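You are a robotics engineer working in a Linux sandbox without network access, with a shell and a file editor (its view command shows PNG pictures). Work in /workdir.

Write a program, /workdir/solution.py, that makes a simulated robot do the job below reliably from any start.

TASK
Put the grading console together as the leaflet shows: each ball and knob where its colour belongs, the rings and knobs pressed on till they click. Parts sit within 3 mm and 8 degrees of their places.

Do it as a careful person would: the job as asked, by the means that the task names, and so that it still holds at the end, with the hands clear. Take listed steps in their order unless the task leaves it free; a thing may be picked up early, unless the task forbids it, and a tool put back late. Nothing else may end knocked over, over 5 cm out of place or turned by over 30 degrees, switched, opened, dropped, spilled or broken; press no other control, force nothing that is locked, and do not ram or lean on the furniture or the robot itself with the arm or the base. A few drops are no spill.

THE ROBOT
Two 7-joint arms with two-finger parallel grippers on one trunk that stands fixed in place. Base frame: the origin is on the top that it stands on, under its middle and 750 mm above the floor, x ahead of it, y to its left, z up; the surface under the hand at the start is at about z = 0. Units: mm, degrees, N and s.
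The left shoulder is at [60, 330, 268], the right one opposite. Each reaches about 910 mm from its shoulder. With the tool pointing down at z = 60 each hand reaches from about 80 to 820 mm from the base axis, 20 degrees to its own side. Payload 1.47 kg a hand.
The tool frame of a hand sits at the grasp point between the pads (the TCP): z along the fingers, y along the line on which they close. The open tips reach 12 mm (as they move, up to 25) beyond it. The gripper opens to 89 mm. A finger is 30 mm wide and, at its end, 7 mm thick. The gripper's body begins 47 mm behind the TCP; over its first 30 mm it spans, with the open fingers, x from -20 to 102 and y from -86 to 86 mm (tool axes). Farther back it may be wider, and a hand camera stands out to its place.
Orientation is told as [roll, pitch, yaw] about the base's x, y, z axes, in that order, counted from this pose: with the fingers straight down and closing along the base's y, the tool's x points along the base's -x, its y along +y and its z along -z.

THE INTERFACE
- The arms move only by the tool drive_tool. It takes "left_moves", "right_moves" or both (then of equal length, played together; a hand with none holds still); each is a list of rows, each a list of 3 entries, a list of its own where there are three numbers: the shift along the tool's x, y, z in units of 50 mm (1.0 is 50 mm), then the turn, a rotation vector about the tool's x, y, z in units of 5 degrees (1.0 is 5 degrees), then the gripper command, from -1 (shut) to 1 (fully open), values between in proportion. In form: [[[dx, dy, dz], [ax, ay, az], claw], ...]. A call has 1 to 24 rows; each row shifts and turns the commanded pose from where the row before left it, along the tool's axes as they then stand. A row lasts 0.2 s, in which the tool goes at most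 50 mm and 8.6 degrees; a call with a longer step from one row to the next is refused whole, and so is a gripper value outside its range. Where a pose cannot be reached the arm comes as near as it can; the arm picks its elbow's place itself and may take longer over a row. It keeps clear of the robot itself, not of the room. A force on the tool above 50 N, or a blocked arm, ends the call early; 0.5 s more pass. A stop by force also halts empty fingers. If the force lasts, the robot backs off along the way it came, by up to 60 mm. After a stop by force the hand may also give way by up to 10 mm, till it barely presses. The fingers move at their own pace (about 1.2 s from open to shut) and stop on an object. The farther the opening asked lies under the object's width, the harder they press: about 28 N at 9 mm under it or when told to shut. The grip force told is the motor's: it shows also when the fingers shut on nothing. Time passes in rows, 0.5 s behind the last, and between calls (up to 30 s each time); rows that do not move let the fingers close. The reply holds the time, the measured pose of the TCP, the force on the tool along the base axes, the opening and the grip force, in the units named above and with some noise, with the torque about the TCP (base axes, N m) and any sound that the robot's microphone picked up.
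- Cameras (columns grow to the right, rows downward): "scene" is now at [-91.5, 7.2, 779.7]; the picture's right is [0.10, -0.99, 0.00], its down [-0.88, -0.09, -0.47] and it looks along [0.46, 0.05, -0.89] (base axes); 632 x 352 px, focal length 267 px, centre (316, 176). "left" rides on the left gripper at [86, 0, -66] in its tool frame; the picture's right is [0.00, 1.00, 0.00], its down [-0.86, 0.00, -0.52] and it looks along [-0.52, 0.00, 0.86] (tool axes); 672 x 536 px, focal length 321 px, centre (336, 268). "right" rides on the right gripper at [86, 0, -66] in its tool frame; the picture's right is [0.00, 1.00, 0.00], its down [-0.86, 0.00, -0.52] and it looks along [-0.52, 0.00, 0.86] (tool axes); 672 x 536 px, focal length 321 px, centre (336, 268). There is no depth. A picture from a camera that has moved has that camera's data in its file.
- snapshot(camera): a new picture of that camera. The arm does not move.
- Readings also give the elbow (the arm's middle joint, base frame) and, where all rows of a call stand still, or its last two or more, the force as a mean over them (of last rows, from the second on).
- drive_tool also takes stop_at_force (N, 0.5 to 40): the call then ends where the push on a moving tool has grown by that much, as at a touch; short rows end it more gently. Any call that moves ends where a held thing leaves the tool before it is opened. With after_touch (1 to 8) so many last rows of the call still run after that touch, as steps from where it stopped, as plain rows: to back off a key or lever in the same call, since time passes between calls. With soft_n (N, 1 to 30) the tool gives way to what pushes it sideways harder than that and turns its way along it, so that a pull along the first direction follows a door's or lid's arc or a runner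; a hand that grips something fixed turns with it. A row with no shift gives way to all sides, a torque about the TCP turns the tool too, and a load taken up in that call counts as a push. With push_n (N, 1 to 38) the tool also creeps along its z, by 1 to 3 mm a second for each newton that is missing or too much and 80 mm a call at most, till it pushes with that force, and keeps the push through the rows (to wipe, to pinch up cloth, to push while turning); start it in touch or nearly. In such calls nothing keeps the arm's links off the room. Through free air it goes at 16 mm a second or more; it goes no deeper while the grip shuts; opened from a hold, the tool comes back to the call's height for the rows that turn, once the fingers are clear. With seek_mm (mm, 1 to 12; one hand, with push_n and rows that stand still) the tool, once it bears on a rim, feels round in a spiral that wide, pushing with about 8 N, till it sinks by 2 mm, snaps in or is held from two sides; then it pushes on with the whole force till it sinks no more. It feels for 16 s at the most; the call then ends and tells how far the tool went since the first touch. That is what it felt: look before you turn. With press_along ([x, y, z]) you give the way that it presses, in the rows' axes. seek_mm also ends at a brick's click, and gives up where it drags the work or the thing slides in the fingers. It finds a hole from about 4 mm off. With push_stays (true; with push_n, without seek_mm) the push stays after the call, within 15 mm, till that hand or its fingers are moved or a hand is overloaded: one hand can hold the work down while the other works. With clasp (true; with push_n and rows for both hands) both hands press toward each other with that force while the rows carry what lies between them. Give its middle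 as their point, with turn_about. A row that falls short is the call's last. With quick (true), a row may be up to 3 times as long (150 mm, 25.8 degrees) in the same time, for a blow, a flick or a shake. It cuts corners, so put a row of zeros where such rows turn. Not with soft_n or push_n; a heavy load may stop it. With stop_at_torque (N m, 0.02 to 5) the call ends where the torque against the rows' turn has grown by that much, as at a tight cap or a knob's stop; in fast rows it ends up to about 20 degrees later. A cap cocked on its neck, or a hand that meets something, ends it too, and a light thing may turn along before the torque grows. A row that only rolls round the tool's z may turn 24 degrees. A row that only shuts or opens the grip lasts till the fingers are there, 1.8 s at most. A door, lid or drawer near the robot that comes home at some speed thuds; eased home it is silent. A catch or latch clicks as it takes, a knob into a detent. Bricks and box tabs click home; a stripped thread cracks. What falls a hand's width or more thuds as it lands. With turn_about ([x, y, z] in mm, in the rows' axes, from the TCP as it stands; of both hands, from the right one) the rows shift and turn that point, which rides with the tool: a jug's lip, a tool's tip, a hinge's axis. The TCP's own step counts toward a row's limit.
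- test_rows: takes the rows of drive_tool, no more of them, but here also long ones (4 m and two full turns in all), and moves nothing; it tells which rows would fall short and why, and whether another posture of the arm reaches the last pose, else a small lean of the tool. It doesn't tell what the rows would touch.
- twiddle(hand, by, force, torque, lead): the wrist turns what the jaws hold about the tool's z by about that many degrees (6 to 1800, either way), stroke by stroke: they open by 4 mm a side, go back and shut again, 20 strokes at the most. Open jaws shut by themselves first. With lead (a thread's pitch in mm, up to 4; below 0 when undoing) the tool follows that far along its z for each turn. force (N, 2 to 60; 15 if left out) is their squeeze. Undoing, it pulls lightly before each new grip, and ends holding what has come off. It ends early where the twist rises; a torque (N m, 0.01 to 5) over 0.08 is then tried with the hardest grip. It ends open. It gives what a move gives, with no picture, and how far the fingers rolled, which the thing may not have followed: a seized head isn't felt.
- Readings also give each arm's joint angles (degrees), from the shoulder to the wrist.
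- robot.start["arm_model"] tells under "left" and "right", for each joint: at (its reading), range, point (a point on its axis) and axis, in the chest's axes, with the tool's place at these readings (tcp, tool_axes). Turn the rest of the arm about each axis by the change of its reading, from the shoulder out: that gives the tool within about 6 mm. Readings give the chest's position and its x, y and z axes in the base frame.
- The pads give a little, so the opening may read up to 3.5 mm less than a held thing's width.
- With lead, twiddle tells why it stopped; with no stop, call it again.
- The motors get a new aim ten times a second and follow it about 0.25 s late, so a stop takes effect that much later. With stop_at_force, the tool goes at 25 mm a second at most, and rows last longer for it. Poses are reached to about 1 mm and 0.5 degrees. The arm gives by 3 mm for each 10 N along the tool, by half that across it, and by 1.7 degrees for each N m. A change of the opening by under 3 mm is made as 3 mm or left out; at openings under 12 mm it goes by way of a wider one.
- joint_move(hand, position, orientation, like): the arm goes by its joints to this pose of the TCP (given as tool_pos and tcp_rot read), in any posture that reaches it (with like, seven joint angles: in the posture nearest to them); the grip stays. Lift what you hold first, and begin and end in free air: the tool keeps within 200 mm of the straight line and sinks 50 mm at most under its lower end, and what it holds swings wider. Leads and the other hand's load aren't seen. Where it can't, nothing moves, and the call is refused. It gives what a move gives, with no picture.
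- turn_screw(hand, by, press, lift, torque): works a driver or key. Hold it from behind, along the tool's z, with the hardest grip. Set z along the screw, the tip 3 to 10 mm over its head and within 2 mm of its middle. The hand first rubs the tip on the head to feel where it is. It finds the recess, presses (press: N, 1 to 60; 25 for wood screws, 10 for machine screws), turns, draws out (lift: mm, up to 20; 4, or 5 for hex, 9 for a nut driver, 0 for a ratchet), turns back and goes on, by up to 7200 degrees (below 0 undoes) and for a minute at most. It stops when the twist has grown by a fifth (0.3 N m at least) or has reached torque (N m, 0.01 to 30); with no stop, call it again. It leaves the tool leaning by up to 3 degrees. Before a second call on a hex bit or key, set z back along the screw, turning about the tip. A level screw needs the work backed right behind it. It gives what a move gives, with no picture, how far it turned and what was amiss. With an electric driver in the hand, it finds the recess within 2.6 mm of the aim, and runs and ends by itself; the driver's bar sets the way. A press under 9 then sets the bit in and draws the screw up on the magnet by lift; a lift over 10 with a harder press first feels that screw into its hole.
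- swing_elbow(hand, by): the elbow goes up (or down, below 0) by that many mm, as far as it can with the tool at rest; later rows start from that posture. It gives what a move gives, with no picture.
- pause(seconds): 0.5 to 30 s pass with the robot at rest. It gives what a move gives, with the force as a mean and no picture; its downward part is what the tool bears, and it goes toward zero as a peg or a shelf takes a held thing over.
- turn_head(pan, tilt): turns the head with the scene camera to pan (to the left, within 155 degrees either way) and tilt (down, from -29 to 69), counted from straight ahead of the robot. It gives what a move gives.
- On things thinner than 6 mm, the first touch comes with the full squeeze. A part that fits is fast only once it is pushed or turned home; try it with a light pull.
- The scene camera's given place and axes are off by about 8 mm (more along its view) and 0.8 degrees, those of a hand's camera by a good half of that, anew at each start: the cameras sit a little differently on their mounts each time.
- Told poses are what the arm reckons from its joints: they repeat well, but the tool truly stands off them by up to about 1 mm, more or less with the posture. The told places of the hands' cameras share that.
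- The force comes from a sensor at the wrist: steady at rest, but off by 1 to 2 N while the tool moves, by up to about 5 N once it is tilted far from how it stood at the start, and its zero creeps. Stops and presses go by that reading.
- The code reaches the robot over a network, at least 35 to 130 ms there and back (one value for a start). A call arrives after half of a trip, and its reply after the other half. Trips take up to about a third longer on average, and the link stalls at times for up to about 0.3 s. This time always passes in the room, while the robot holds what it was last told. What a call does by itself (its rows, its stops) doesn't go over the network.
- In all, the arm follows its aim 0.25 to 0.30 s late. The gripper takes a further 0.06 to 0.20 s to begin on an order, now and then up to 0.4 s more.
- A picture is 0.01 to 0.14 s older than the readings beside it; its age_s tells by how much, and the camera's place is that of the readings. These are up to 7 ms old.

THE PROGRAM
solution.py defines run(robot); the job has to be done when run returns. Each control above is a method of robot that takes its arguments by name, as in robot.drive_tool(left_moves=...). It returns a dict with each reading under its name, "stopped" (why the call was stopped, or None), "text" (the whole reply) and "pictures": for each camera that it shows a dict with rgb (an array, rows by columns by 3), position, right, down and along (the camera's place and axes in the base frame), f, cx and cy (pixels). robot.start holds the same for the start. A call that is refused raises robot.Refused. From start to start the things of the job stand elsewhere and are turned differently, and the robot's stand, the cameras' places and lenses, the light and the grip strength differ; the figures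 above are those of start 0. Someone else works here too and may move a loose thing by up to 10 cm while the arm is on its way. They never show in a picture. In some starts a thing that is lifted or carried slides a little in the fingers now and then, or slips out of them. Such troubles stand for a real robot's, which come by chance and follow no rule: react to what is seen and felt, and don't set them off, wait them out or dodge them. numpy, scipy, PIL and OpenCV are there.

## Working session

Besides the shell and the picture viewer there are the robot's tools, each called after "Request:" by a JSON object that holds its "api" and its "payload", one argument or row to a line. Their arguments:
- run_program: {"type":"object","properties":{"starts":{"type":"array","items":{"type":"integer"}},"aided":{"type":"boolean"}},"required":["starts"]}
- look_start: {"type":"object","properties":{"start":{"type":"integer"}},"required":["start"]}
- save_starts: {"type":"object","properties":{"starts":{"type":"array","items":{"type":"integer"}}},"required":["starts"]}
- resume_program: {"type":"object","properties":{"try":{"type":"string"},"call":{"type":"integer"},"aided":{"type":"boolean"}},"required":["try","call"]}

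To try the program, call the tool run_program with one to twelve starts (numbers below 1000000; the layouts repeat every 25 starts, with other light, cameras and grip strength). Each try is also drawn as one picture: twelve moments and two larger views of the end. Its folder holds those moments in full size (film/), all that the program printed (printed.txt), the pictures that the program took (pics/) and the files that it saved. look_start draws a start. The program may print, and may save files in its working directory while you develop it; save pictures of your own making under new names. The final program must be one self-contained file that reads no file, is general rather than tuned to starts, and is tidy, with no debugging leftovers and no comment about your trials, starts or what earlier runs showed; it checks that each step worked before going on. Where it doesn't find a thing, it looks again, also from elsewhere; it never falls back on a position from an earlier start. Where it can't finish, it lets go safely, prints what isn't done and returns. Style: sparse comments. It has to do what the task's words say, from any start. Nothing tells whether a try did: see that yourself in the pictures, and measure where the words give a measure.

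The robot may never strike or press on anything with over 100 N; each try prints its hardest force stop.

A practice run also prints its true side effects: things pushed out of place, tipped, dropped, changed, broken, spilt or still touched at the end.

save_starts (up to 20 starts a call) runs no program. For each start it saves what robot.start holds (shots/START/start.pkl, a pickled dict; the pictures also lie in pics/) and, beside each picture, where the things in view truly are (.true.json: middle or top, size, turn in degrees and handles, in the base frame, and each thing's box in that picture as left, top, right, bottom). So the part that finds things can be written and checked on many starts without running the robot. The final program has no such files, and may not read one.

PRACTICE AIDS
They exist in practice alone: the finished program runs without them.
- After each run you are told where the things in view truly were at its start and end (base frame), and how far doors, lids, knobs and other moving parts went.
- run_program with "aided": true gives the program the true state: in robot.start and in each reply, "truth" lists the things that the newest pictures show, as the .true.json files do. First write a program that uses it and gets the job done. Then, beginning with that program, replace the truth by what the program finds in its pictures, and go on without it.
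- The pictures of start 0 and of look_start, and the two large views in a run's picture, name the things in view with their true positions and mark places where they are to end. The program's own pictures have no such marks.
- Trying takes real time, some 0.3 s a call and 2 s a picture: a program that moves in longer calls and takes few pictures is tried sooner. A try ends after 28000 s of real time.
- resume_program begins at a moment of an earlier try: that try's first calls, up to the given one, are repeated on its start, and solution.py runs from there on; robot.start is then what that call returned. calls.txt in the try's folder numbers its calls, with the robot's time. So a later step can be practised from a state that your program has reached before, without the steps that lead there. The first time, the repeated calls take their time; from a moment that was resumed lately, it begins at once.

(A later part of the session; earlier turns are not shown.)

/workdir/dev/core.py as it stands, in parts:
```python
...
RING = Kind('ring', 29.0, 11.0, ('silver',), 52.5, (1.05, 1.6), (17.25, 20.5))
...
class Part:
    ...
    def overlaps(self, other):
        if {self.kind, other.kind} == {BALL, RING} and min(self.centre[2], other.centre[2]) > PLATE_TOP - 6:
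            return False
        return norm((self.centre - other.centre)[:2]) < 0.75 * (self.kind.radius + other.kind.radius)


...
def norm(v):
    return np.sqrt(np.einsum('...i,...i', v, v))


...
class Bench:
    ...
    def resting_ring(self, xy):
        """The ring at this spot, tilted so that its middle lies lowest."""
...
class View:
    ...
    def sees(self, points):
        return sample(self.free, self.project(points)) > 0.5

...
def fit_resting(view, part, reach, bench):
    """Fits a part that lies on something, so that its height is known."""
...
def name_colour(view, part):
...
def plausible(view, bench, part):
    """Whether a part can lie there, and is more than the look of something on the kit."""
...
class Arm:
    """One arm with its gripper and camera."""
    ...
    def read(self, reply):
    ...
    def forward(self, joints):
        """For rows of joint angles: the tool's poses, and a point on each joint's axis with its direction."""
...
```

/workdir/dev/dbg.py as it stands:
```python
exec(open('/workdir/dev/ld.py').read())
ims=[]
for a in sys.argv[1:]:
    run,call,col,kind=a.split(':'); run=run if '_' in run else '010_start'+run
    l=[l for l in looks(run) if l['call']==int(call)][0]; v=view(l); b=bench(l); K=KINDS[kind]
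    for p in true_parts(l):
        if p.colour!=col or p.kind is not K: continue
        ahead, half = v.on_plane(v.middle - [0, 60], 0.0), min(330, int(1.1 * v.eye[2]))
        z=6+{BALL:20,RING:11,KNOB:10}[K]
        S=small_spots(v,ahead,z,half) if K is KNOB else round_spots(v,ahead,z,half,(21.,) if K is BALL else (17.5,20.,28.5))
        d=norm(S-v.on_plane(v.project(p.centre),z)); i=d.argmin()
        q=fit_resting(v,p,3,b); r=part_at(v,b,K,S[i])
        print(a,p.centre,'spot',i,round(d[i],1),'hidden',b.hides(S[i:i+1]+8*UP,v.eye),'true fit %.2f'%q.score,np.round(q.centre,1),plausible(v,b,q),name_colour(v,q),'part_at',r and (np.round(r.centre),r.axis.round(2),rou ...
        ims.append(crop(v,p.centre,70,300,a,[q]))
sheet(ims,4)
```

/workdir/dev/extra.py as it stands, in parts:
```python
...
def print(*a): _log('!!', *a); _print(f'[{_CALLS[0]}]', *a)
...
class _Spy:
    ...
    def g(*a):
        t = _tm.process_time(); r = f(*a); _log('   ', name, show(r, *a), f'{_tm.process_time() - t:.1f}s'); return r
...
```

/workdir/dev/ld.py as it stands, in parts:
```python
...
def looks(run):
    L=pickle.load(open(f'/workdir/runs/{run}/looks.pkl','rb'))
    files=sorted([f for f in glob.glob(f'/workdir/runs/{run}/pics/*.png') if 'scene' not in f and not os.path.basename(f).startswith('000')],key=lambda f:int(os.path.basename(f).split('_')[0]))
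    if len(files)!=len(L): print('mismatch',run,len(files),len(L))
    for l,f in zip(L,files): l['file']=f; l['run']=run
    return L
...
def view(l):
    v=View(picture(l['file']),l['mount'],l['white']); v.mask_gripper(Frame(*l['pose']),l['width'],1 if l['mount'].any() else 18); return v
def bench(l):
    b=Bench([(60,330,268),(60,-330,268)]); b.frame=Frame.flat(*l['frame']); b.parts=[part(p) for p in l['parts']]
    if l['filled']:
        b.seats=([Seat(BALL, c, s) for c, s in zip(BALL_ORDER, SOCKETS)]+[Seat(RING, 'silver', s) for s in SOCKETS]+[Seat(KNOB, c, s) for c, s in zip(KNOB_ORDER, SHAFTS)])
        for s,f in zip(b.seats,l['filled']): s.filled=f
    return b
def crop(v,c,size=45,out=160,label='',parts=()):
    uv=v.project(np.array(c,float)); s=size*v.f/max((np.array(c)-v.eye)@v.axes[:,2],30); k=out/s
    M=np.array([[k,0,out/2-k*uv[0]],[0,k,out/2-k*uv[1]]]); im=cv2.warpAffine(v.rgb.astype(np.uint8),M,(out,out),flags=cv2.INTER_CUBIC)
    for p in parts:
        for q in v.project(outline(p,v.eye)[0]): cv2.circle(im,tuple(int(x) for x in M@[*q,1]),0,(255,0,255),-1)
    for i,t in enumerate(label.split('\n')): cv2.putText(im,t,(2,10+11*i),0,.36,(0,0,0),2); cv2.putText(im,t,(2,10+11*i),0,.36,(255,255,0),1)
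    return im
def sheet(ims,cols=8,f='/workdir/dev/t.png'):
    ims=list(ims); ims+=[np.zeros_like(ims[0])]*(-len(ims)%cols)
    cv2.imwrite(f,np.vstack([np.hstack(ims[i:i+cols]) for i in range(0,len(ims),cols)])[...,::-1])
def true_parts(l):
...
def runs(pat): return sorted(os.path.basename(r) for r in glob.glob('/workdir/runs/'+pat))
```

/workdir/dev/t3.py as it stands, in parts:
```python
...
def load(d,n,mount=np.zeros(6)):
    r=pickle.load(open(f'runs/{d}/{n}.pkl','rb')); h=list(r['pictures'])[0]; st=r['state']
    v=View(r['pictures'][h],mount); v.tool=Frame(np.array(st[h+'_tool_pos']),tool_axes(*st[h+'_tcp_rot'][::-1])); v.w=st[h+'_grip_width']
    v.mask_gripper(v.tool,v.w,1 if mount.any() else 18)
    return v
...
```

View /workdir/dev/t.png

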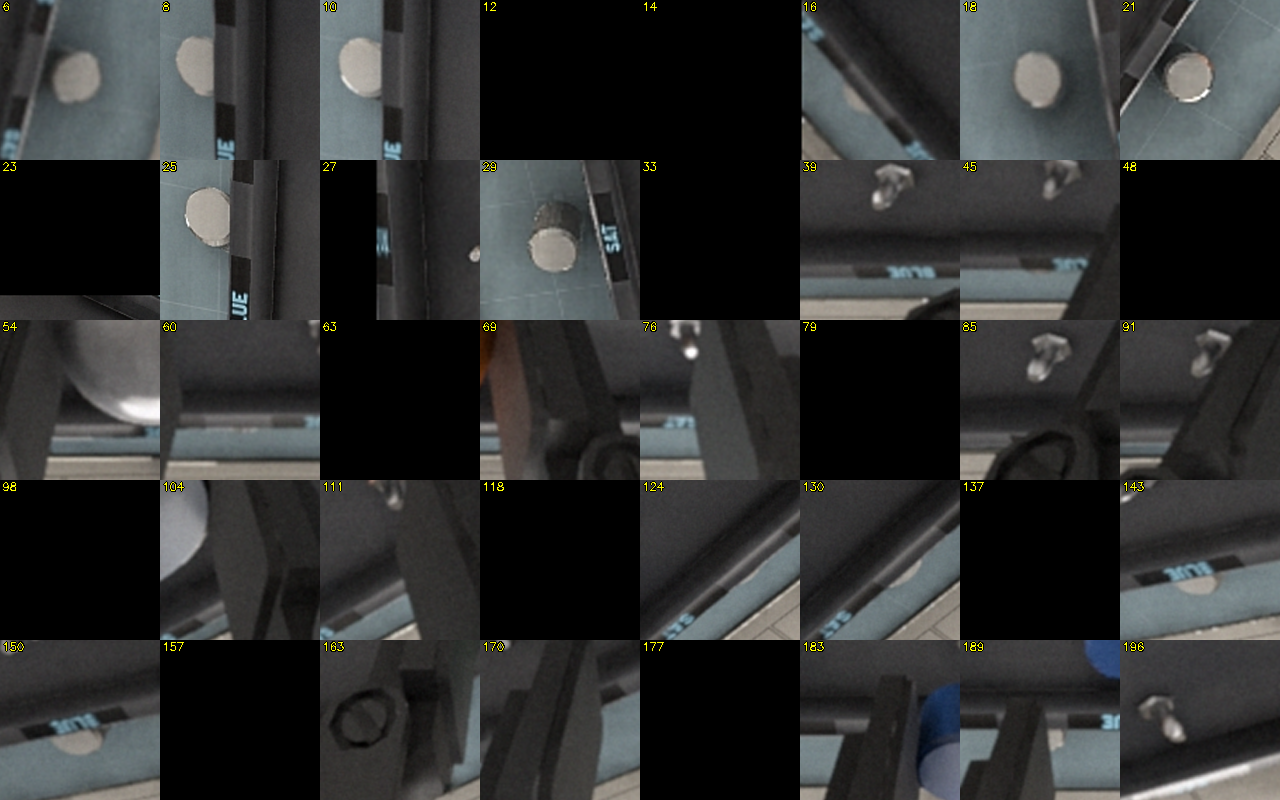

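```bash
cd /workdir; python3 dev/dbg.py 011_start221:18:white:knob 011_start221:221:white:knob 011_start221:257:white:knob 011_start221:307:white:knob; cp dev/t.png dev/t2.png; sed -n '500,520p' runs/011_start221/log.txt | cut -c1-220
```

```text
011_start221:18:white:knob [471. 143.  21.] spot 16 1.6 hidden [False] true fit 0.39 [471.  143.4  21. ] True white part_at (array([471., 143.,  20.]), array([0., 0., 1.]), np.float64(0.4)) local [111. -38.  21.] half 330 [446. 197.   0.]
011_start221:221:white:knob [471. 143.  21.] spot 15 2.1 hidden [False] true fit 0.44 [471.7 143.8  21. ] True white part_at (array([472., 144.,  20.]), array([0., 0., 1.]), np.float64(0.45)) local [111. -38.  21.] half 330 [464. 192.   0.]
011_start221:257:white:knob [471. 143.  21.] spot 10 3.2 hidden [False] true fit 0.49 [471.3 143.   21. ] True white part_at (array([471., 143.,  20.]), array([0., 0., 1.]), np.float64(0.49)) local [111. -38.  21.] half 240 [426. 165.   0.]
011_start221:307:white:knob [471. 143.  21.] spot 12 5.2 hidden [False] true fit 0.49 [471.4 143.2  21. ] True white part_at (array([472., 143.,  20.]), array([0., 0., 1.]), np.float64(0.5)) local [111. -38.  21.] half 204 [461. 149.   0.]
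  PLAN look_at left cost 5.8 [564.3, -76.9, 220.7] [41.0, 23.0, 0.0, 93.0, -9.0, 47.0, 26.0] 0.0 
 303 t580.3 joint l  [564.7, -75.9, 220.8] [-0.1, 18.1, 160.1] F [-0.6, 0.0, 0.0] w 0.0 [40.0, 23.0, 1.0, 94.0, -9.0, 47.0, 26.0]  
 304 LOOK find
    find_parts white knob [469.2, 142.6, 20.5] [0.0, 0.0, 1.0] s0.60 1.9s
  PLAN line_up left cost 8.0 [473.2, 142.6, 40.2] [24.0, 6.0, 0.0, 129.0, 0.0, 45.0, -156.0] 37.8 white knob [4.0, 0.0, 19.7] [0.0, 0.0, -1.0] s0.60
 305 t587.9 joint l  [473.3, 142.5, 121.6] [0.2, -0.2, 0.2] F [-0.6, 0.0, -0.1] w 0.0 [19.0, 6.0, 6.0, 129.0, -1.0, 45.0, -154.0]  
 306 t589.5 drive l  [473.3, 142.6, 121.6] [0.2, -0.2, 0.2] F [-0.5, -0.2, -0.2] w 38.0   
 307 LOOK line_up
    find_parts  1.2s
!! white knob at y = -128 on the console: it is not where it was
  PLAN look_at left cost 3.0 [476.6, 142.6, 229.7] [24.0, -0.0, 0.0, 116.0, 1.0, 67.0, -157.0] 0.0 
 308 t592.3 joint l  [476.9, 142.5, 229.7] [0.1, 2.8, 0.1] F [0.0, -0.2, -0.5] w 38.0 [18.0, -0.0, 6.0, 116.0, 1.0, 66.0, -157.0]  
 309 LOOK find
    find_parts  2.3s
  PLAN look_at left cost 3.0 [511.5, 181.0, 220.7] [16.0, 16.0, 0.0, 97.0, 5.0, 85.0, -165.0] 0.0 
 310 t596.0 joint l  [511.7, 180.9, 221.1] [-0.1, 18.1, 0.0] F [0.1, -0.7, -0.3] w 38.0 [13.0, 16.0, 3.0, 96.0, 4.0, 85.0, -165.0]  
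 311 LOOK find
    find_parts  1.8s
  PLAN look_at left cost 3.4 [449.6, -68.4, 220.7] [39.0, 25.0, 0.0, 85.0, 16.0, 80.0, -125.0] 0.0 
 312 t600.5 joint l  [449.6, -68.1, 220.4] [-0.1, 18.0, 19.9] F [0.1, -0.3, -0.2] w 38.0 [37.0, 24.0, 3.0, 86.0, 15.0, 80.0, -124.0]  
 313 LOOK find
```

View /workdir/dev/t2.png

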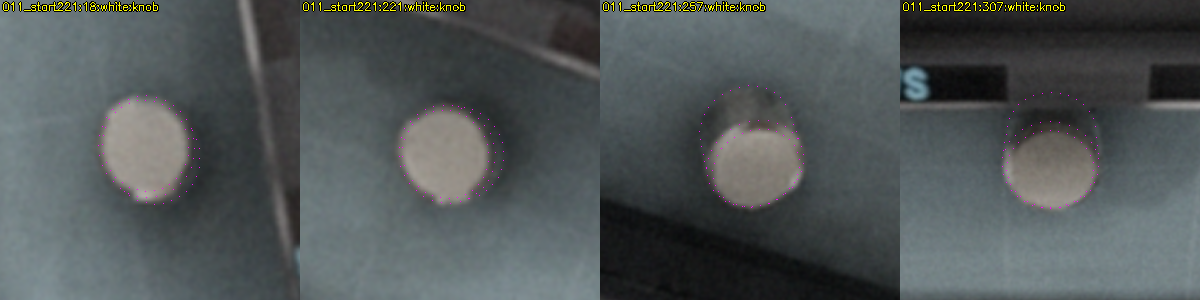

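```bash
cd /workdir; cat > dev/t1.py <<'E'
exec(open('/workdir/dev/ld.py').read())
import collections
for r in ['011_start221','011_start219','011_start210','011_start200']:
    L=pickle.load(open(f'/workdir/runs/{r}/looks.pkl','rb')); last={}
    names=collections.Counter()
    for l in L:
        T=l['truth']; T=T['things'] if isinstance(T,dict) else T
        for t in T:
            names[t['name']]+=1
            if 'tripod' in t['name'] or 'pan' in t['name']:
                s=str({k:v for k,v in t.items() if k!='box'})
                if last.get(t['name'])!=s: print(r,l['call'],s[:330])
                last[t['name']]=s
    print(r,dict(names))
E
python3 dev/t1.py | cut -c1-700 | head -60
```

```text
011_start221 6 {'name': 'tripod pan bar', 'centre': [131.0, -912.0, 366.0], 'handles': [[22.0, -683.0, 318.0]], 'moves': 'turns', 'axis': [-0.98, -0.17, 0.0], 'pivot': [150.0, -950.0, 355.0], 'now': 0.0, 'shut_open': [-30.0, 30.0]}
011_start221 335 {'name': 'tripod pan bar', 'centre': [139.0, -907.0, 353.0], 'handles': [[74.0, -688.0, 235.0]], 'moves': 'turns', 'axis': [-1.0, 0.01, 0.0], 'pivot': [150.0, -950.0, 355.0], 'now': 17.3, 'shut_open': [-30.0, 30.0]}
011_start221 446 {'name': 'tripod pan bar', 'centre': [139.0, -907.0, 353.0], 'handles': [[74.0, -688.0, 235.0]], 'moves': 'turns', 'axis': [-1.0, 0.01, 0.0], 'pivot': [150.0, -950.0, 355.0], 'now': 17.4, 'shut_open': [-30.0, 30.0]}
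011_start221 {'grey trackball': 156, 'orange trackball': 156, 'trackball ring': 468, 'red encoder knob': 156, 'blue encoder knob': 156, 'yellow encoder knob': 156, 'white encoder knob': 89, 'grading console body': 119, 'grading console kit board': 113, 'grading console leaflet': 89, 'tripod pan bar': 132, 'blue trackball': 78, 'green encoder knob': 75}
011_start219 {'blue trackball': 65, 'grey trackball': 65, 'orange trackball': 65, 'trackball ring': 165, 'red encoder knob': 65, 'green encoder knob': 65, 'blue encoder knob': 65, 'yellow encoder knob': 65, 'white encoder knob': 65, 'grading console body': 55, 'grading console kit board': 55, 'grading console leaflet': 36}
011_start210 {'blue trackball': 53, 'grey trackball': 53, 'orange trackball': 53, 'trackball ring': 159, 'red encoder knob': 53, 'green encoder knob': 53, 'blue encoder knob': 53, 'yellow encoder knob': 53, 'white encoder knob': 53, 'grading console body': 53, 'grading console kit board': 53, 'grading console leaflet': 49}
011_start200 {'blue trackball': 56, 'grey trackball': 56, 'orange trackball': 56, 'trackball ring': 168, 'red encoder knob': 56, 'green encoder knob': 56, 'blue encoder knob': 56, 'yellow encoder knob': 56, 'white encoder knob': 56, 'grading console body': 56, 'grading console kit board': 55, 'grading console leaflet': 45}
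```

```bash
cd /workdir; cat > dev/t1.py <<'E'
exec(open('/workdir/dev/ld.py').read())
import collections
for n in range(25):
    seen={}
    for f in glob.glob(f'/workdir/shots/{n}/pics/*.true.json')+glob.glob(f'/workdir/shots/{n}/*.true.json'):
        T=json.load(open(f)); T=T['things'] if isinstance(T,dict) else T
        for t in T: seen[t['name']]=t
    for r in runs('01*'):
        if int(r.split('start')[1])%25==n:
            for l in pickle.load(open(f'/workdir/runs/{r}/looks.pkl','rb'))[::-1]:
                T=l['truth']
                if T is None: continue
                T=T['things'] if isinstance(T,dict) else T
                for t in T: seen.setdefault(t['name'],t)
    b=seen['grading console body']
    o=[(k,t['centre'],t.get('handles'),t.get('size')) for k,t in seen.items() if not any(w in k for w in ('trackball','encoder','grading'))]
    print(n,b['centre'],b['yaw'],o)
E
python3 dev/t1.py | cut -c1-400; python3 - <<'E'
import pickle,numpy as np
s=pickle.load(open('/workdir/shots/0/start.pkl','rb'))
m=s['arm_model']['right']
for k in m: print(k,m[k])
E
```

```text
0 [360.0, -20.0, 36.0] -90.0 []
1 [360.0, -20.0, 36.0] -90.0 []
2 [360.0, -20.0, 36.0] -90.0 []
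3 [360.0, 80.0, 36.0] -90.0 []
4 [360.0, -220.0, 36.0] -90.0 []
5 [360.0, -20.0, 36.0] -90.0 []
6 [360.0, 80.0, 36.0] -90.0 []
7 [360.0, -20.0, 36.0] -90.0 []
8 [410.0, -184.0, 36.0] -45.0 []
9 [360.0, 80.0, 36.0] -90.0 []
10 [310.0, 30.0, 36.0] -90.0 []
11 [360.0, -20.0, 36.0] -90.0 []
12 [360.0, 180.0, 36.0] -90.0 [('tripod pan bar', [131.0, -912.0, 366.0], [[22.0, -683.0, 318.0]], None)]
13 [360.0, 80.0, 36.0] -90.0 []
14 [310.0, 30.0, 36.0] -90.0 []
15 [360.0, -20.0, 36.0] -90.0 []
16 [310.0, -20.0, 36.0] -90.0 []
17 [360.0, -20.0, 36.0] -90.0 []
18 [360.0, -120.0, 36.0] -90.0 []
19 [360.0, -20.0, 36.0] -90.0 []
20 [360.0, 180.0, 36.0] -90.0 [('tripod pan bar', [131.0, -912.0, 366.0], [[22.0, -683.0, 318.0]], None)]
21 [360.0, 180.0, 36.0] -90.0 [('tripod pan bar', [139.0, -907.0, 353.0], [[74.0, -688.0, 235.0]], None)]
22 [310.0, 30.0, 36.0] -90.0 []
23 [360.0, -20.0, 36.0] -90.0 []
24 [360.0, -20.0, 36.0] -90.0 []
at [62.73, -32.96, -24.49, 121.01, -12.94, 89.32, -138.09]
range [[-175.0, 175.0], [-116.0, 118.0], [-175.0, 175.0], [-3.0, 181.0], [-175.0, 175.0], [-95.0, 178.0], [-175.0, 175.0]]
point [[60.0, -330.0, 0.0], [60.0, -330.0, 0.0], [-13.0, -471.7, 245.9], [24.7, -446.0, 271.9], [291.6, -229.8, 344.7], [291.6, -229.8, 344.7], [348.4, -178.6, 248.0]]
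axis [[0.0, 0.0, 1.0], [-0.8889, 0.4581, 0.0], [-0.2492, -0.4835, 0.8391], [-0.6496, 0.7261, 0.2255], [0.744, 0.6681, -0.0079], [-0.6681, 0.744, 0.0016], [0.0018, 0.0038, -1.0]]
slides [False, False, False, False, False, False, False]
tcp [348.6, -178.1, 98.2]
tool_axes [[-1.0, -0.0002, -0.0018], [-0.0002, 1.0, 0.0038], [0.0018, 0.0038, -1.0]]
```

View /workdir/runs/011_start221/film.png

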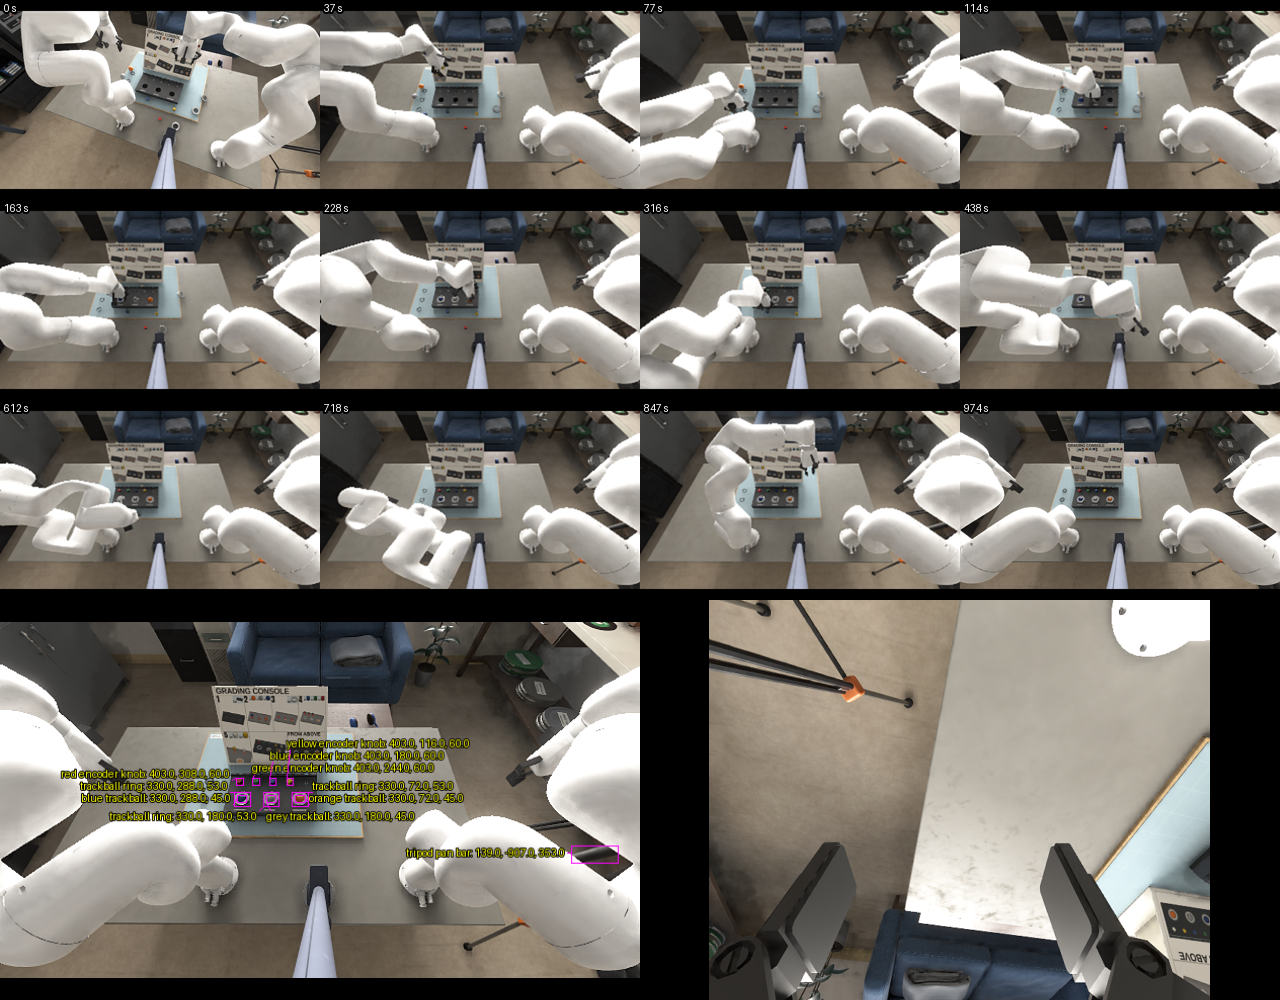

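```bash
cd /workdir; cat > dev/t1.py <<'E'
exec(open('/workdir/dev/ld.py').read())
class R: start=pickle.load(open('/workdir/shots/21/start.pkl','rb'))
a=Arm(R,'right')
J=np.array([[97,-97,1,175,2,84,-3.],[27,-33,0,147,-14,77,132],[-48,-37,0,137,0,81,-1]])
t,p,s=a.forward(J); print(p[:,2].round(),p[:,3].round())
L=looks('011_start219'); ims=[]
for l in L:
    T=[p for p in true_parts(l) if p.kind is RING and norm(p.centre[:2]-(210,-357))<30]
    if T and l['call']>100:
        v=view(l); p=T[0]
        if not v.sees(p.centre[None])[0] or norm(v.eye-p.centre)>400: continue
        b=bench(l); g=b.resting_ring(p.centre[:2]); q=fit_resting(v,g,4,b)
        print(l['call'],l['arm'],l['why'],p.centre.round(),p.tilt,v.eye.round(),'guess',g.centre.round(1),g.axis.round(2),'fit',q.centre.round(1),q.axis.round(2),round(q.score,2),plausible(v,b,q),name_colour(v,q),[ (x.centre.round(1),x.axis.round(2),round(x.score,2)) for x in b.parts if x.overlaps(p)])
        ims.append(crop(v,p.centre,100,320,str(l['call']),[q]))
sheet(ims[:8],4)
E
python3 dev/t1.py | cut -c1-330 | head -30
```

```text
[[  95. -619.  232.]
 [ -82. -402.  514.]
 [ -58. -199.  502.]] [[  95. -625.  284.]
 [ -43. -382.  542.]
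 [ -30. -230.  534.]]
101 right line_up [ 210. -357.   15.] 19 [  99. -123.  132.] guess [ 210.  -357.    14.8] [-0.1  -0.27  0.96] fit [ 209.4 -354.9   14.7] [-0.14 -0.29  0.95] 0.53 True silver [(array([ 210.6, -355.6,   15.9]), array([-0.17, -0.3 ,  0.94]), np.float64(0.64))]
122 right line_up [ 210. -357.   14.] 19 [ 301. -342.  164.] guess [ 210.  -357.    14.8] [-0.1  -0.27  0.96] fit [ 210.  -355.9   14.6] [-0.16 -0.3   0.94] 0.72 True silver [(array([ 210.6, -355.6,   15.9]), array([-0.17, -0.3 ,  0.94]), np.float64(0.64))]
124 right find [ 210. -357.   14.] 19 [ 210. -356.  304.] guess [ 210.  -357.    14.8] [-0.1  -0.27  0.96] fit [ 210.  -355.6   14.7] [-0.12 -0.31  0.94] 0.71 True silver []
126 right line_up [ 210. -357.   14.] 19 [ 300. -342.  163.] guess [ 210.  -357.    14.8] [-0.1  -0.27  0.96] fit [ 210.2 -355.9   14.6] [-0.16 -0.29  0.94] 0.66 True silver [(array([ 210.1, -355.6,   15.2]), array([-0.17, -0.3 ,  0.94]), np.float64(0.71))]
128 right find [ 210. -357.   14.] 19 [ 209. -356.  304.] guess [ 210.  -357.    14.8] [-0.1  -0.27  0.96] fit [ 210.1 -355.4   14.7] [-0.12 -0.31  0.94] 0.71 True silver []
130 right line_up [ 210. -357.   14.] 19 [ 301. -341.  163.] guess [ 210.  -357.    14.8] [-0.1  -0.27  0.96] fit [ 210.2 -355.9   14.6] [-0.16 -0.3   0.94] 0.7 True silver [(array([ 210.2, -355.4,   15.2]), array([-0.17, -0.3 ,  0.94]), np.float64(0.72))]
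132 right find [ 210. -357.   14.] 19 [ 209. -356.  304.] guess [ 210.  -357.    14.8] [-0.1  -0.27  0.96] fit [ 210.1 -355.6   14.7] [-0.13 -0.31  0.94] 0.72 True silver []
134 right line_up [ 210. -357.   14.] 19 [ 292. -319.  167.] guess [ 210.  -357.    14.8] [-0.1  -0.27  0.96] fit [ 209.8 -355.7   14.7] [-0.16 -0.3   0.94] 0.7 True silver [(array([ 210.1, -355.6,   15.4]), array([-0.13, -0.32,  0.94]), np.float64(0.72))]
136 right find [ 210. -357.   14.] 19 [ 210. -356.  304.] guess [ 210.  -357.    14.8] [-0.1  -0.27  0.96] fit [ 210.  -355.5   14.7] [-0.13 -0.31  0.94] 0.72 True silver []
138 right line_up [ 210. -357.   14.] 19 [ 300. -341.  164.] guess [ 210.  -357.    14.8] [-0.1  -0.27  0.96] fit [ 210.  -355.9   14.6] [-0.16 -0.29  0.94] 0.72 True silver [(array([ 210.1, -355.5,   15.2]), array([-0.17, -0.3 ,  0.94]), np.float64(0.73))]
140 right find [ 210. -357.   14.] 19 [ 209. -356.  304.] guess [ 210.  -357.    14.8] [-0.1  -0.27  0.96] fit [ 210.1 -355.6   14.7] [-0.13 -0.31  0.94] 0.72 True silver []
142 right line_up [ 210. -357.   14.] 19 [ 292. -319.  167.] guess [ 210.  -357.    14.8] [-0.1  -0.27  0.96] fit [ 210.2 -355.7   14.6] [-0.16 -0.3   0.94] 0.69 True silver [(array([ 210.2, -355.6,   15.4]), array([-0.13, -0.32,  0.94]), np.float64(0.72))]
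144 right find [ 210. -357.   14.] 19 [ 209. -357.  304.] guess [ 210.  -357.    14.8] [-0.1  -0.27  0.96] fit [ 209.9 -355.6   14.7] [-0.13 -0.31  0.94] 0.71 True silver []
146 right line_up [ 210. -357.   14.] 19 [ 301. -342.  164.] guess [ 210.  -357.    14.8] [-0.1  -0.27  0.96] fit [ 210.2 -356.    14.6] [-0.16 -0.3   0.94] 0.71 True silver [(array([ 210. , -355.6,   15.2]), array([-0.17, -0.3 ,  0.94]), np.float64(0.72))]
148 right find [ 210. -357.   14.] 19 [ 209. -356.  304.] guess [ 210.  -357.    14.8] [-0.1  -0.27  0.96] fit [ 210.1 -355.4   14.7] [-0.13 -0.31  0.94] 0.72 True silver []
150 right line_up [ 210. -357.   14.] 19 [ 300. -341.  163.] guess [ 210.  -357.    14.8] [-0.1  -0.27  0.96] fit [ 210.3 -355.9   14.6] [-0.16 -0.29  0.94] 0.72 True silver [(array([ 210.2, -355.4,   15.2]), array([-0.17, -0.3 ,  0.94]), np.float64(0.72))]
193 right line_up [ 210. -357.   14.] 19 [ 157. -193.  182.] guess [ 210.  -357.    14.8] [-0.1  -0.27  0.96] fit [ 210.  -355.8   14.7] [-0.14 -0.29  0.95] 0.6 True silver []
212 right line_up [ 210. -357.   14.] 19 [ 382. -148.  182.] guess [ 210.  -357.    14.8] [-0.1  -0.27  0.96] fit [ 210.9 -355.4   14.7] [-0.14 -0.29  0.95] 0.61 True silver [(array([ 209.7, -354.7,   15.9]), array([-0.15, -0.3 ,  0.94]), np.float64(0.58))]
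254 right line_up [ 210. -357.   14.] 19 [ 301. -341.  161.] guess [ 210.  -357.    14.8] [-0.1  -0.27  0.96] fit [ 210.1 -356.    14.6] [-0.16 -0.29  0.94] 0.72 True silver [(array([ 209.7, -354.7,   15.9]), array([-0.15, -0.3 ,  0.94]), np.float64(0.58))]
256 right find [ 210. -357.   14.] 19 [ 209. -355.  304.] guess [ 210.  -357.    14.8] [-0.1  -0.27  0.96] fit [ 209.8 -355.5   14.7] [-0.12 -0.31  0.94] 0.7 True silver []
258 right line_up [ 210. -357.   14.] 19 [ 301. -341.  163.] guess [ 210.  -357.    14.8] [-0.1  -0.27  0.96] fit [ 209.8 -355.9   14.7] [-0.16 -0.29  0.94] 0.65 True silver [(array([ 209.9, -355.5,   15.2]), array([-0.16, -0.31,  0.94]), np.float64(0.71))]
260 right find [ 210. -357.   14.] 19 [ 209. -356.  304.] guess [ 210.  -357.    14.8] [-0.1  -0.27  0.96] fit [ 209.8 -355.8   14.7] [-0.13 -0.31  0.94] 0.69 True silver []
262 right line_up [ 210. -357.   14.] 19 [ 300. -342.  163.] guess [ 210.  -357.    14.8] [-0.1  -0.27  0.96] fit [ 209.7 -355.8   14.6] [-0.16 -0.29  0.94] 0.71 True silver [(array([ 209.9, -355.8,   15.2]), array([-0.17, -0.3 ,  0.94]), np.float64(0.7))]
264 right find [ 210. -357.   14.] 19 [ 208. -356.  304.] guess [ 210.  -357.    14.8] [-0.1  -0.27  0.96] fit [ 209.8 -355.6   14.7] [-0.13 -0.31  0.94] 0.72 True silver []
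266 right line_up [ 210. -357.   14.] 19 [ 300. -342.  164.] guess [ 210.  -357.    14.8] [-0.1  -0.27  0.96] fit [ 210.1 -355.8   14.6] [-0.16 -0.29  0.94] 0.66 True silver [(array([ 209.9, -355.6,   15.2]), array([-0.17, -0.3 ,  0.94]), np.float64(0.73))]
```

View /workdir/dev/t.png

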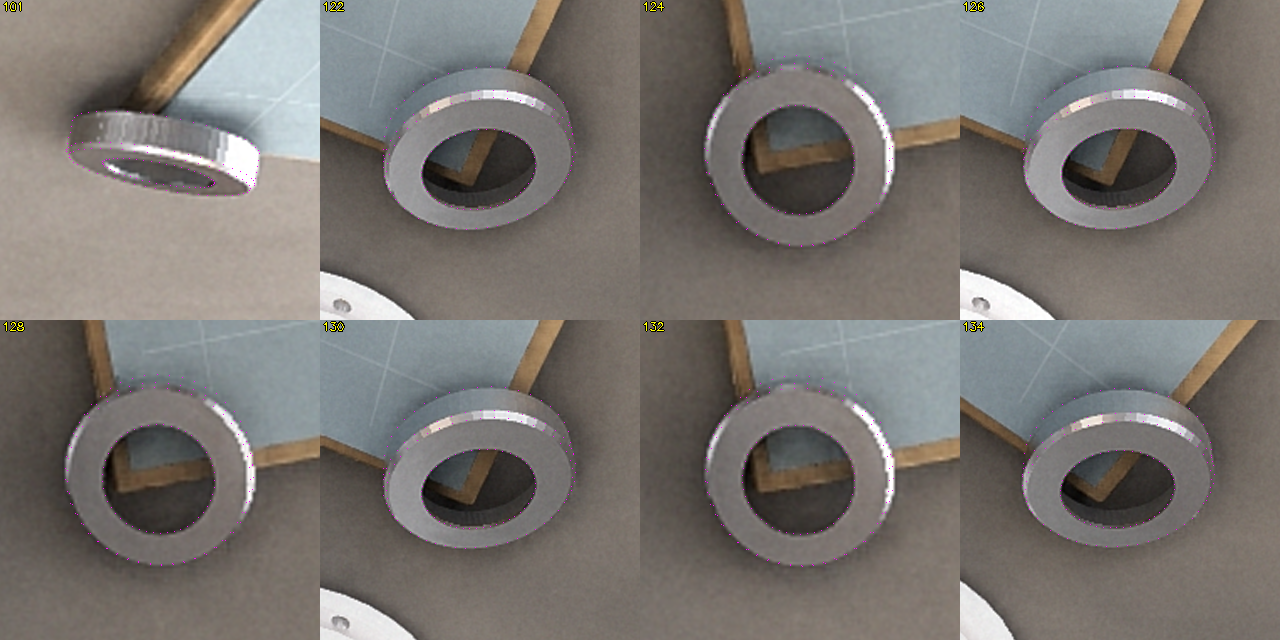

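```bash
cd /workdir; cat dev/ev.py; cat dev/rep.py; cat dev/mock.py | head -120
```

```text
# evaluate find_parts on labelled looks: ev.py pattern [step]
exec(open('/workdir/dev/ld.py').read())
from multiprocessing import Pool
def one(l):
    v=view(l); b=bench(l); t=time.process_time(); F=find_parts(v,b); t=time.process_time()-t
    return [dict(kind=p.kind.name,centre=p.centre,axis=p.axis,colour=p.colour,score=p.score,distance=p.distance) for p in F],t
if __name__=='__main__':
    L=[l for pat in sys.argv[1].split(',') for r in runs(pat) for l in looks(r) if l['why'] in ('get_ready','line_up','find') and l['mount'].any() and not l['held']]
    L=L[::int(sys.argv[2]) if len(sys.argv)>2 else 1]
    with Pool(2) as P: R=P.map(one,L,4)
    for l,(F,t) in zip(L,R): l['found']=F; l['t']=t
    pickle.dump(L,open('/workdir/dev/ev.pkl','wb'))
exec(open('/workdir/dev/ld.py').read())
import collections
L=pickle.load(open('/workdir/dev/ev.pkl','rb'))
C=collections.Counter(); bad=collections.defaultdict(list); err=collections.defaultdict(list); tps=[]
def cls(p): return p.kind.name+('-lying' if p.lying else '')
for l in L:
    v=view(l); b=bench(l); F=[part(d) for d in l['found']]; used=set()
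    T=[p for p in true_parts(l) if not any(f.kind is p.kind and norm(f.centre-p.centre)<8 for f in b.fitted()) and p.centre[2]<75]
    for p in T:
        h=hull_points(p); vis=(v.sees(h)&~b.hides(h+2*UP,v.eye)).mean(); d=norm(p.centre-v.eye); rng='near' if d<260 else 'mid' if d<400 else 'far'
        m=[f for f in F if f.kind is p.kind and norm((f.centre-p.centre)[:2])<p.kind.radius*.8]
        if m:
            f=m[0]; used.add(id(f)); e=norm((f.centre-p.centre)[:2]); tilt=np.degrees(np.arccos(np.clip(f.axis[2],-1,1)))
            if f.colour!=p.colour: k='colour'
            elif f.lying!=p.lying: k='pose'
            elif p.lying and abs(f.axis@p.axis)<.96: k='yaw'
            elif p.kind is RING and abs(tilt-p.tilt)>6: k='tilt'
            elif e>3.5: k='off'
            else: k='ok'; tps.append((l,f,p))
            err[cls(p),rng].append(e)
            if k!='ok': bad[k].append((l,f.centre,[f],f'{f.colour} s{f.score:.2f} e{e:.0f} t{p.tilt}/{tilt:.0f} d{d:.0f}'))
            C[cls(p),rng,k]+=1
        elif vis>.85 and d<400:
            C[cls(p),rng,'miss']+=1; bad['miss'].append((l,p.centre,[],f'{p.colour} {cls(p)} d{d:.0f}'))
    for f in F:
        if id(f) not in used: C[cls(f),f.colour,'FP']+=1; bad['FP'].append((l,f.centre,[f],f'{f.colour} {cls(f)} s{f.score:.2f}\nd{f.distance:.0f} z{f.centre[2]:.0f}'))
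keys=sorted({k[:2] for k in C})
for k in keys: print(k,{q[2]:n for q,n in C.items() if q[:2]==k}, 'err %.1f'%np.median(err[k]) if err[k] else '')
print(len(L),'looks; time %.2f max %.2f'%(np.mean([l['t'] for l in L]),max(l['t'] for l in L)),{k:len(x) for k,x in bad.items()})
if len(sys.argv)>1:
    B=sum([bad[k] for k in sys.argv[1].split(',')],[]); B=B[::max(1,-(-len(B)//48))]
    sheet([crop(view(l),c,85,150,f"{l['run'][-3:]} {l['call']}\n{s}",ps) for l,c,ps,s in B],8)
S=collections.defaultdict(list)
for l,f,p in tps: S[cls(p),p.colour if p.colour in('white','grey') else ''].append(f.score)
for k,s in sorted(S.items()): print(k,len(s),np.round(np.percentile(s,[0,5,20,50,90]),2))
print('FP',np.round(np.percentile([ps[0].score for _,_,ps,_ in bad['FP']] or [0],[50,80,95,100]),2))
import os; os.environ['OMP_NUM_THREADS']=os.environ['OPENBLAS_NUM_THREADS']='1'
import sys,pickle,time,json; sys.path.insert(0,'dev')
import core; from core import *
def truth(s):
    th={}
    for c in ['scene','left','right']:
        for t in json.load(open(f'shots/{s}/pics/000_{c}.true.json'))['things']: th[(t['name'],tuple(t['centre']))]=t
    th=list(th.values()); b=[t for t in th if 'body' in t['name']][0]
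    bench=Bench([(60,330,268),(60,-330,268)]); bench.frame=Frame.flat(*b['centre'][:2],b['yaw']+90); parts=[]
    if s==16: th.append(dict(name='blue encoder knob',centre=[85,5,10],tilt=0,yaw=0))
    for t in th:
        n=t['name']; c=np.array(t['centre'],float)
        if 'ring' in n: p=bench.resting_ring(c[:2]); p.colour='silver'
        elif 'trackball' in n: p=Part(BALL,c,colour=n.split()[0])
        elif 'knob' in n:
            p=Part(KNOB,c,colour=n.split()[0])
            if t['tilt']>60: p.axis=level(t['yaw']+90.)
            else: p.centre[2]-=.5
        else: continue
        if os.environ.get('FLIP') and p.kind is RING and p.axis[2]>.999: p.axis=-p.axis
        if os.environ.get('NOISE'): p.centre+=np.random.randn(3)*[1.5,1.5,0]-[0,0,1.0*(p.kind is RING)]
        p.score=.8; p.distance=200; parts.append(p)
    return bench.frame,parts
class Mock:
    class Refused(Exception): pass
    def __init__(s,n):
        s.start=pickle.load(open(f'shots/{n}/start.pkl','rb')); s.st={k:v for k,v in s.start.items() if k.startswith(('left_','right_'))}; s.st['stopped']=None
        s.frame,s.parts=truth(n); s.arms={h:Arm(s,h) for h in('left','right')}; s.held=None; s.log=[]; s.t=0
    def set(s,h,pose,q):
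        s.st[h+'_tool_pos']=pose.origin; s.st[h+'_tcp_rot']=Rotation.from_matrix(pose.axes@TOOL_DOWN).as_euler('xyz',degrees=True); s.st[h+'_joint angles']=q; s.arms[h].read(s.st)
    def joint_move(s,hand,position,orientation,like):
        s.t+=1+abs(np.array(like)-s.arms[hand].joints).max()/50; s.log.append('j')
        s.set(hand,Frame(np.array(position),tool_axes(*orientation[::-1])),np.array(like)); return dict(s.st)
    def turn_head(s,**k): pass
    def pause(s,**k): return dict(s.st)
    def drive_tool(s,left_moves=None,right_moves=None,stop_at_force=None,**k):
        h='left' if left_moves else 'right'; a=s.arms[h]; p=a.pose; rows=left_moves or right_moves; s.t+=.5+.2*len(rows)
        for d,r,g in rows:
            assert norm(np.array(d))<=1 and norm(np.array(r))*5<=8.6 and -1<=g<=1
            p=Frame(p.to_base(np.array(d)*50),p.axes@turn(np.array(r)*5))
        q,ok=a.inverse(Frame.stack([p]),[a.joints[2]]); q=q[0]
        if not ok[0]: print('   unreachable line',h,np.round(p.origin),round(p.yaw)); q=a.joints
        s.set(h,p,q); w=(g+1)/2*89
        if s.held and w>s.held.across:
            part=p.part_to_base(s.held); s.held=None
            if norm(s.frame.to_local(part.centre)[:2]-np.array(SOCKETS+SHAFTS)).min()>3:
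                z=JOB.bench.floor(part.centre)
                if part.axis[2]>(.2 if part.kind is RING else .7): part.axis=UP.copy(); part.centre[2]=z+part.kind.height/2
                else: part.axis=unit(part.axis*[1,1,0]); part.centre[2]=z+11
                s.parts.append(part)
        elif not s.held:
            for part in s.parts:
                if norm(part.centre-p.to_base([0,0,20]))<18 and w<2*part.kind.radius: s.held=p.part_to_local(part); s.parts.remove(part); break
        s.st[h+'_grip_width']=2*s.held.across/2 if s.held else w
        return dict(s.st,**({'heard':'snap'} if (stop_at_force or 0)>20 else {}))
    def snapshot(s,camera):
        s.log.append('p')
        if camera=='scene': return s.start
        p=s.arms[camera].pose; A=p.axes@np.array([[0,1,0],[-.856,0,-.517],[-.517,0,.856]]).T
        return {'pictures':{camera:dict(rgb=np.zeros((536,672,3),np.uint8),position=p.to_base(CAMERA),right=A[:,0],down=A[:,1],along=A[:,2],f=321,cx=336,cy=268)}}
for n in map(int,sys.argv[1:]):
    m=Mock(n); t0=time.time()
    core.console_guesses=lambda v:[m.frame]; core.fit_console=lambda v,b,r:(m.frame,1); core.calibrate=lambda s,b:(np.ones(6)*1e-3,m.frame); core.light_cast=lambda *a:np.ones(3)
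    core.find_parts=lambda v,b:[replace(p,distance=norm(p.centre-v.eye),way_known=False) for p in m.parts if v.sees(hull_points(p)).mean()>.6 and norm(p.centre-v.eye)<480 and not b.hides(p.centre[None]+5*UP,v.eye)[0]]
    core.fit_held=lambda v,t,h:h; core.fit_seated=lambda v,p:p; core.is_seated=lambda *a:True; core.fit_resting=lambda v,p,r,b:replace(p,score=.8*any(norm(q.centre-p.centre)<3 for q in m.parts))
    core.bore_contrast=lambda v,p:.4*((v.eye-p.centre)@p.axis<0)
    JOB=Job(m); out=[]
    def fetch(self,seat,f=Job.fetch):
        f(self,seat); h=self.arm.held; c=self._c
        out.append(f"{seat.colour[:3]}{seat.kind.name[0]}:{self.arm.name[0]}{c.cost:.0f}"+(f"[x{h.centre[0]:.0f} z{h.centre[2]:.0f} s{np.degrees(np.arctan2(h.axis[0],-h.axis[2])):.0f} w{c.width:.0f} j{c.joints[2]:.0f}]" if c.cost>10.5 else ''))
    def line_up(self,seat,f=Job.line_up): r=f(self,seat); self._c=r[1]; return r
    def set_down(self,seat,f=Job.set_down):
        plan=self.planner.set_down(self.arm.held,seat)
        if plan: out.append(f"(down {plan.cost:.0f} {np.round(m.frame.to_local(plan.pose.origin)).astype(int).tolist()} l{np.degrees(np.arcsin(plan.pose.axes[2,0])):.0f})")
        f(self,seat)
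    JOB.fetch=fetch.__get__(JOB); JOB.line_up=line_up.__get__(JOB); JOB.set_down=set_down.__get__(JOB)
    JOB.assemble()
    print(n,f"done {sum(s.done for s in JOB.bench.seats)} jm {m.log.count('j')} pics {m.log.count('p')} T {m.t:.0f} cpu {time.time()-t0:.0f}",' '.join(out),flush=True)
```

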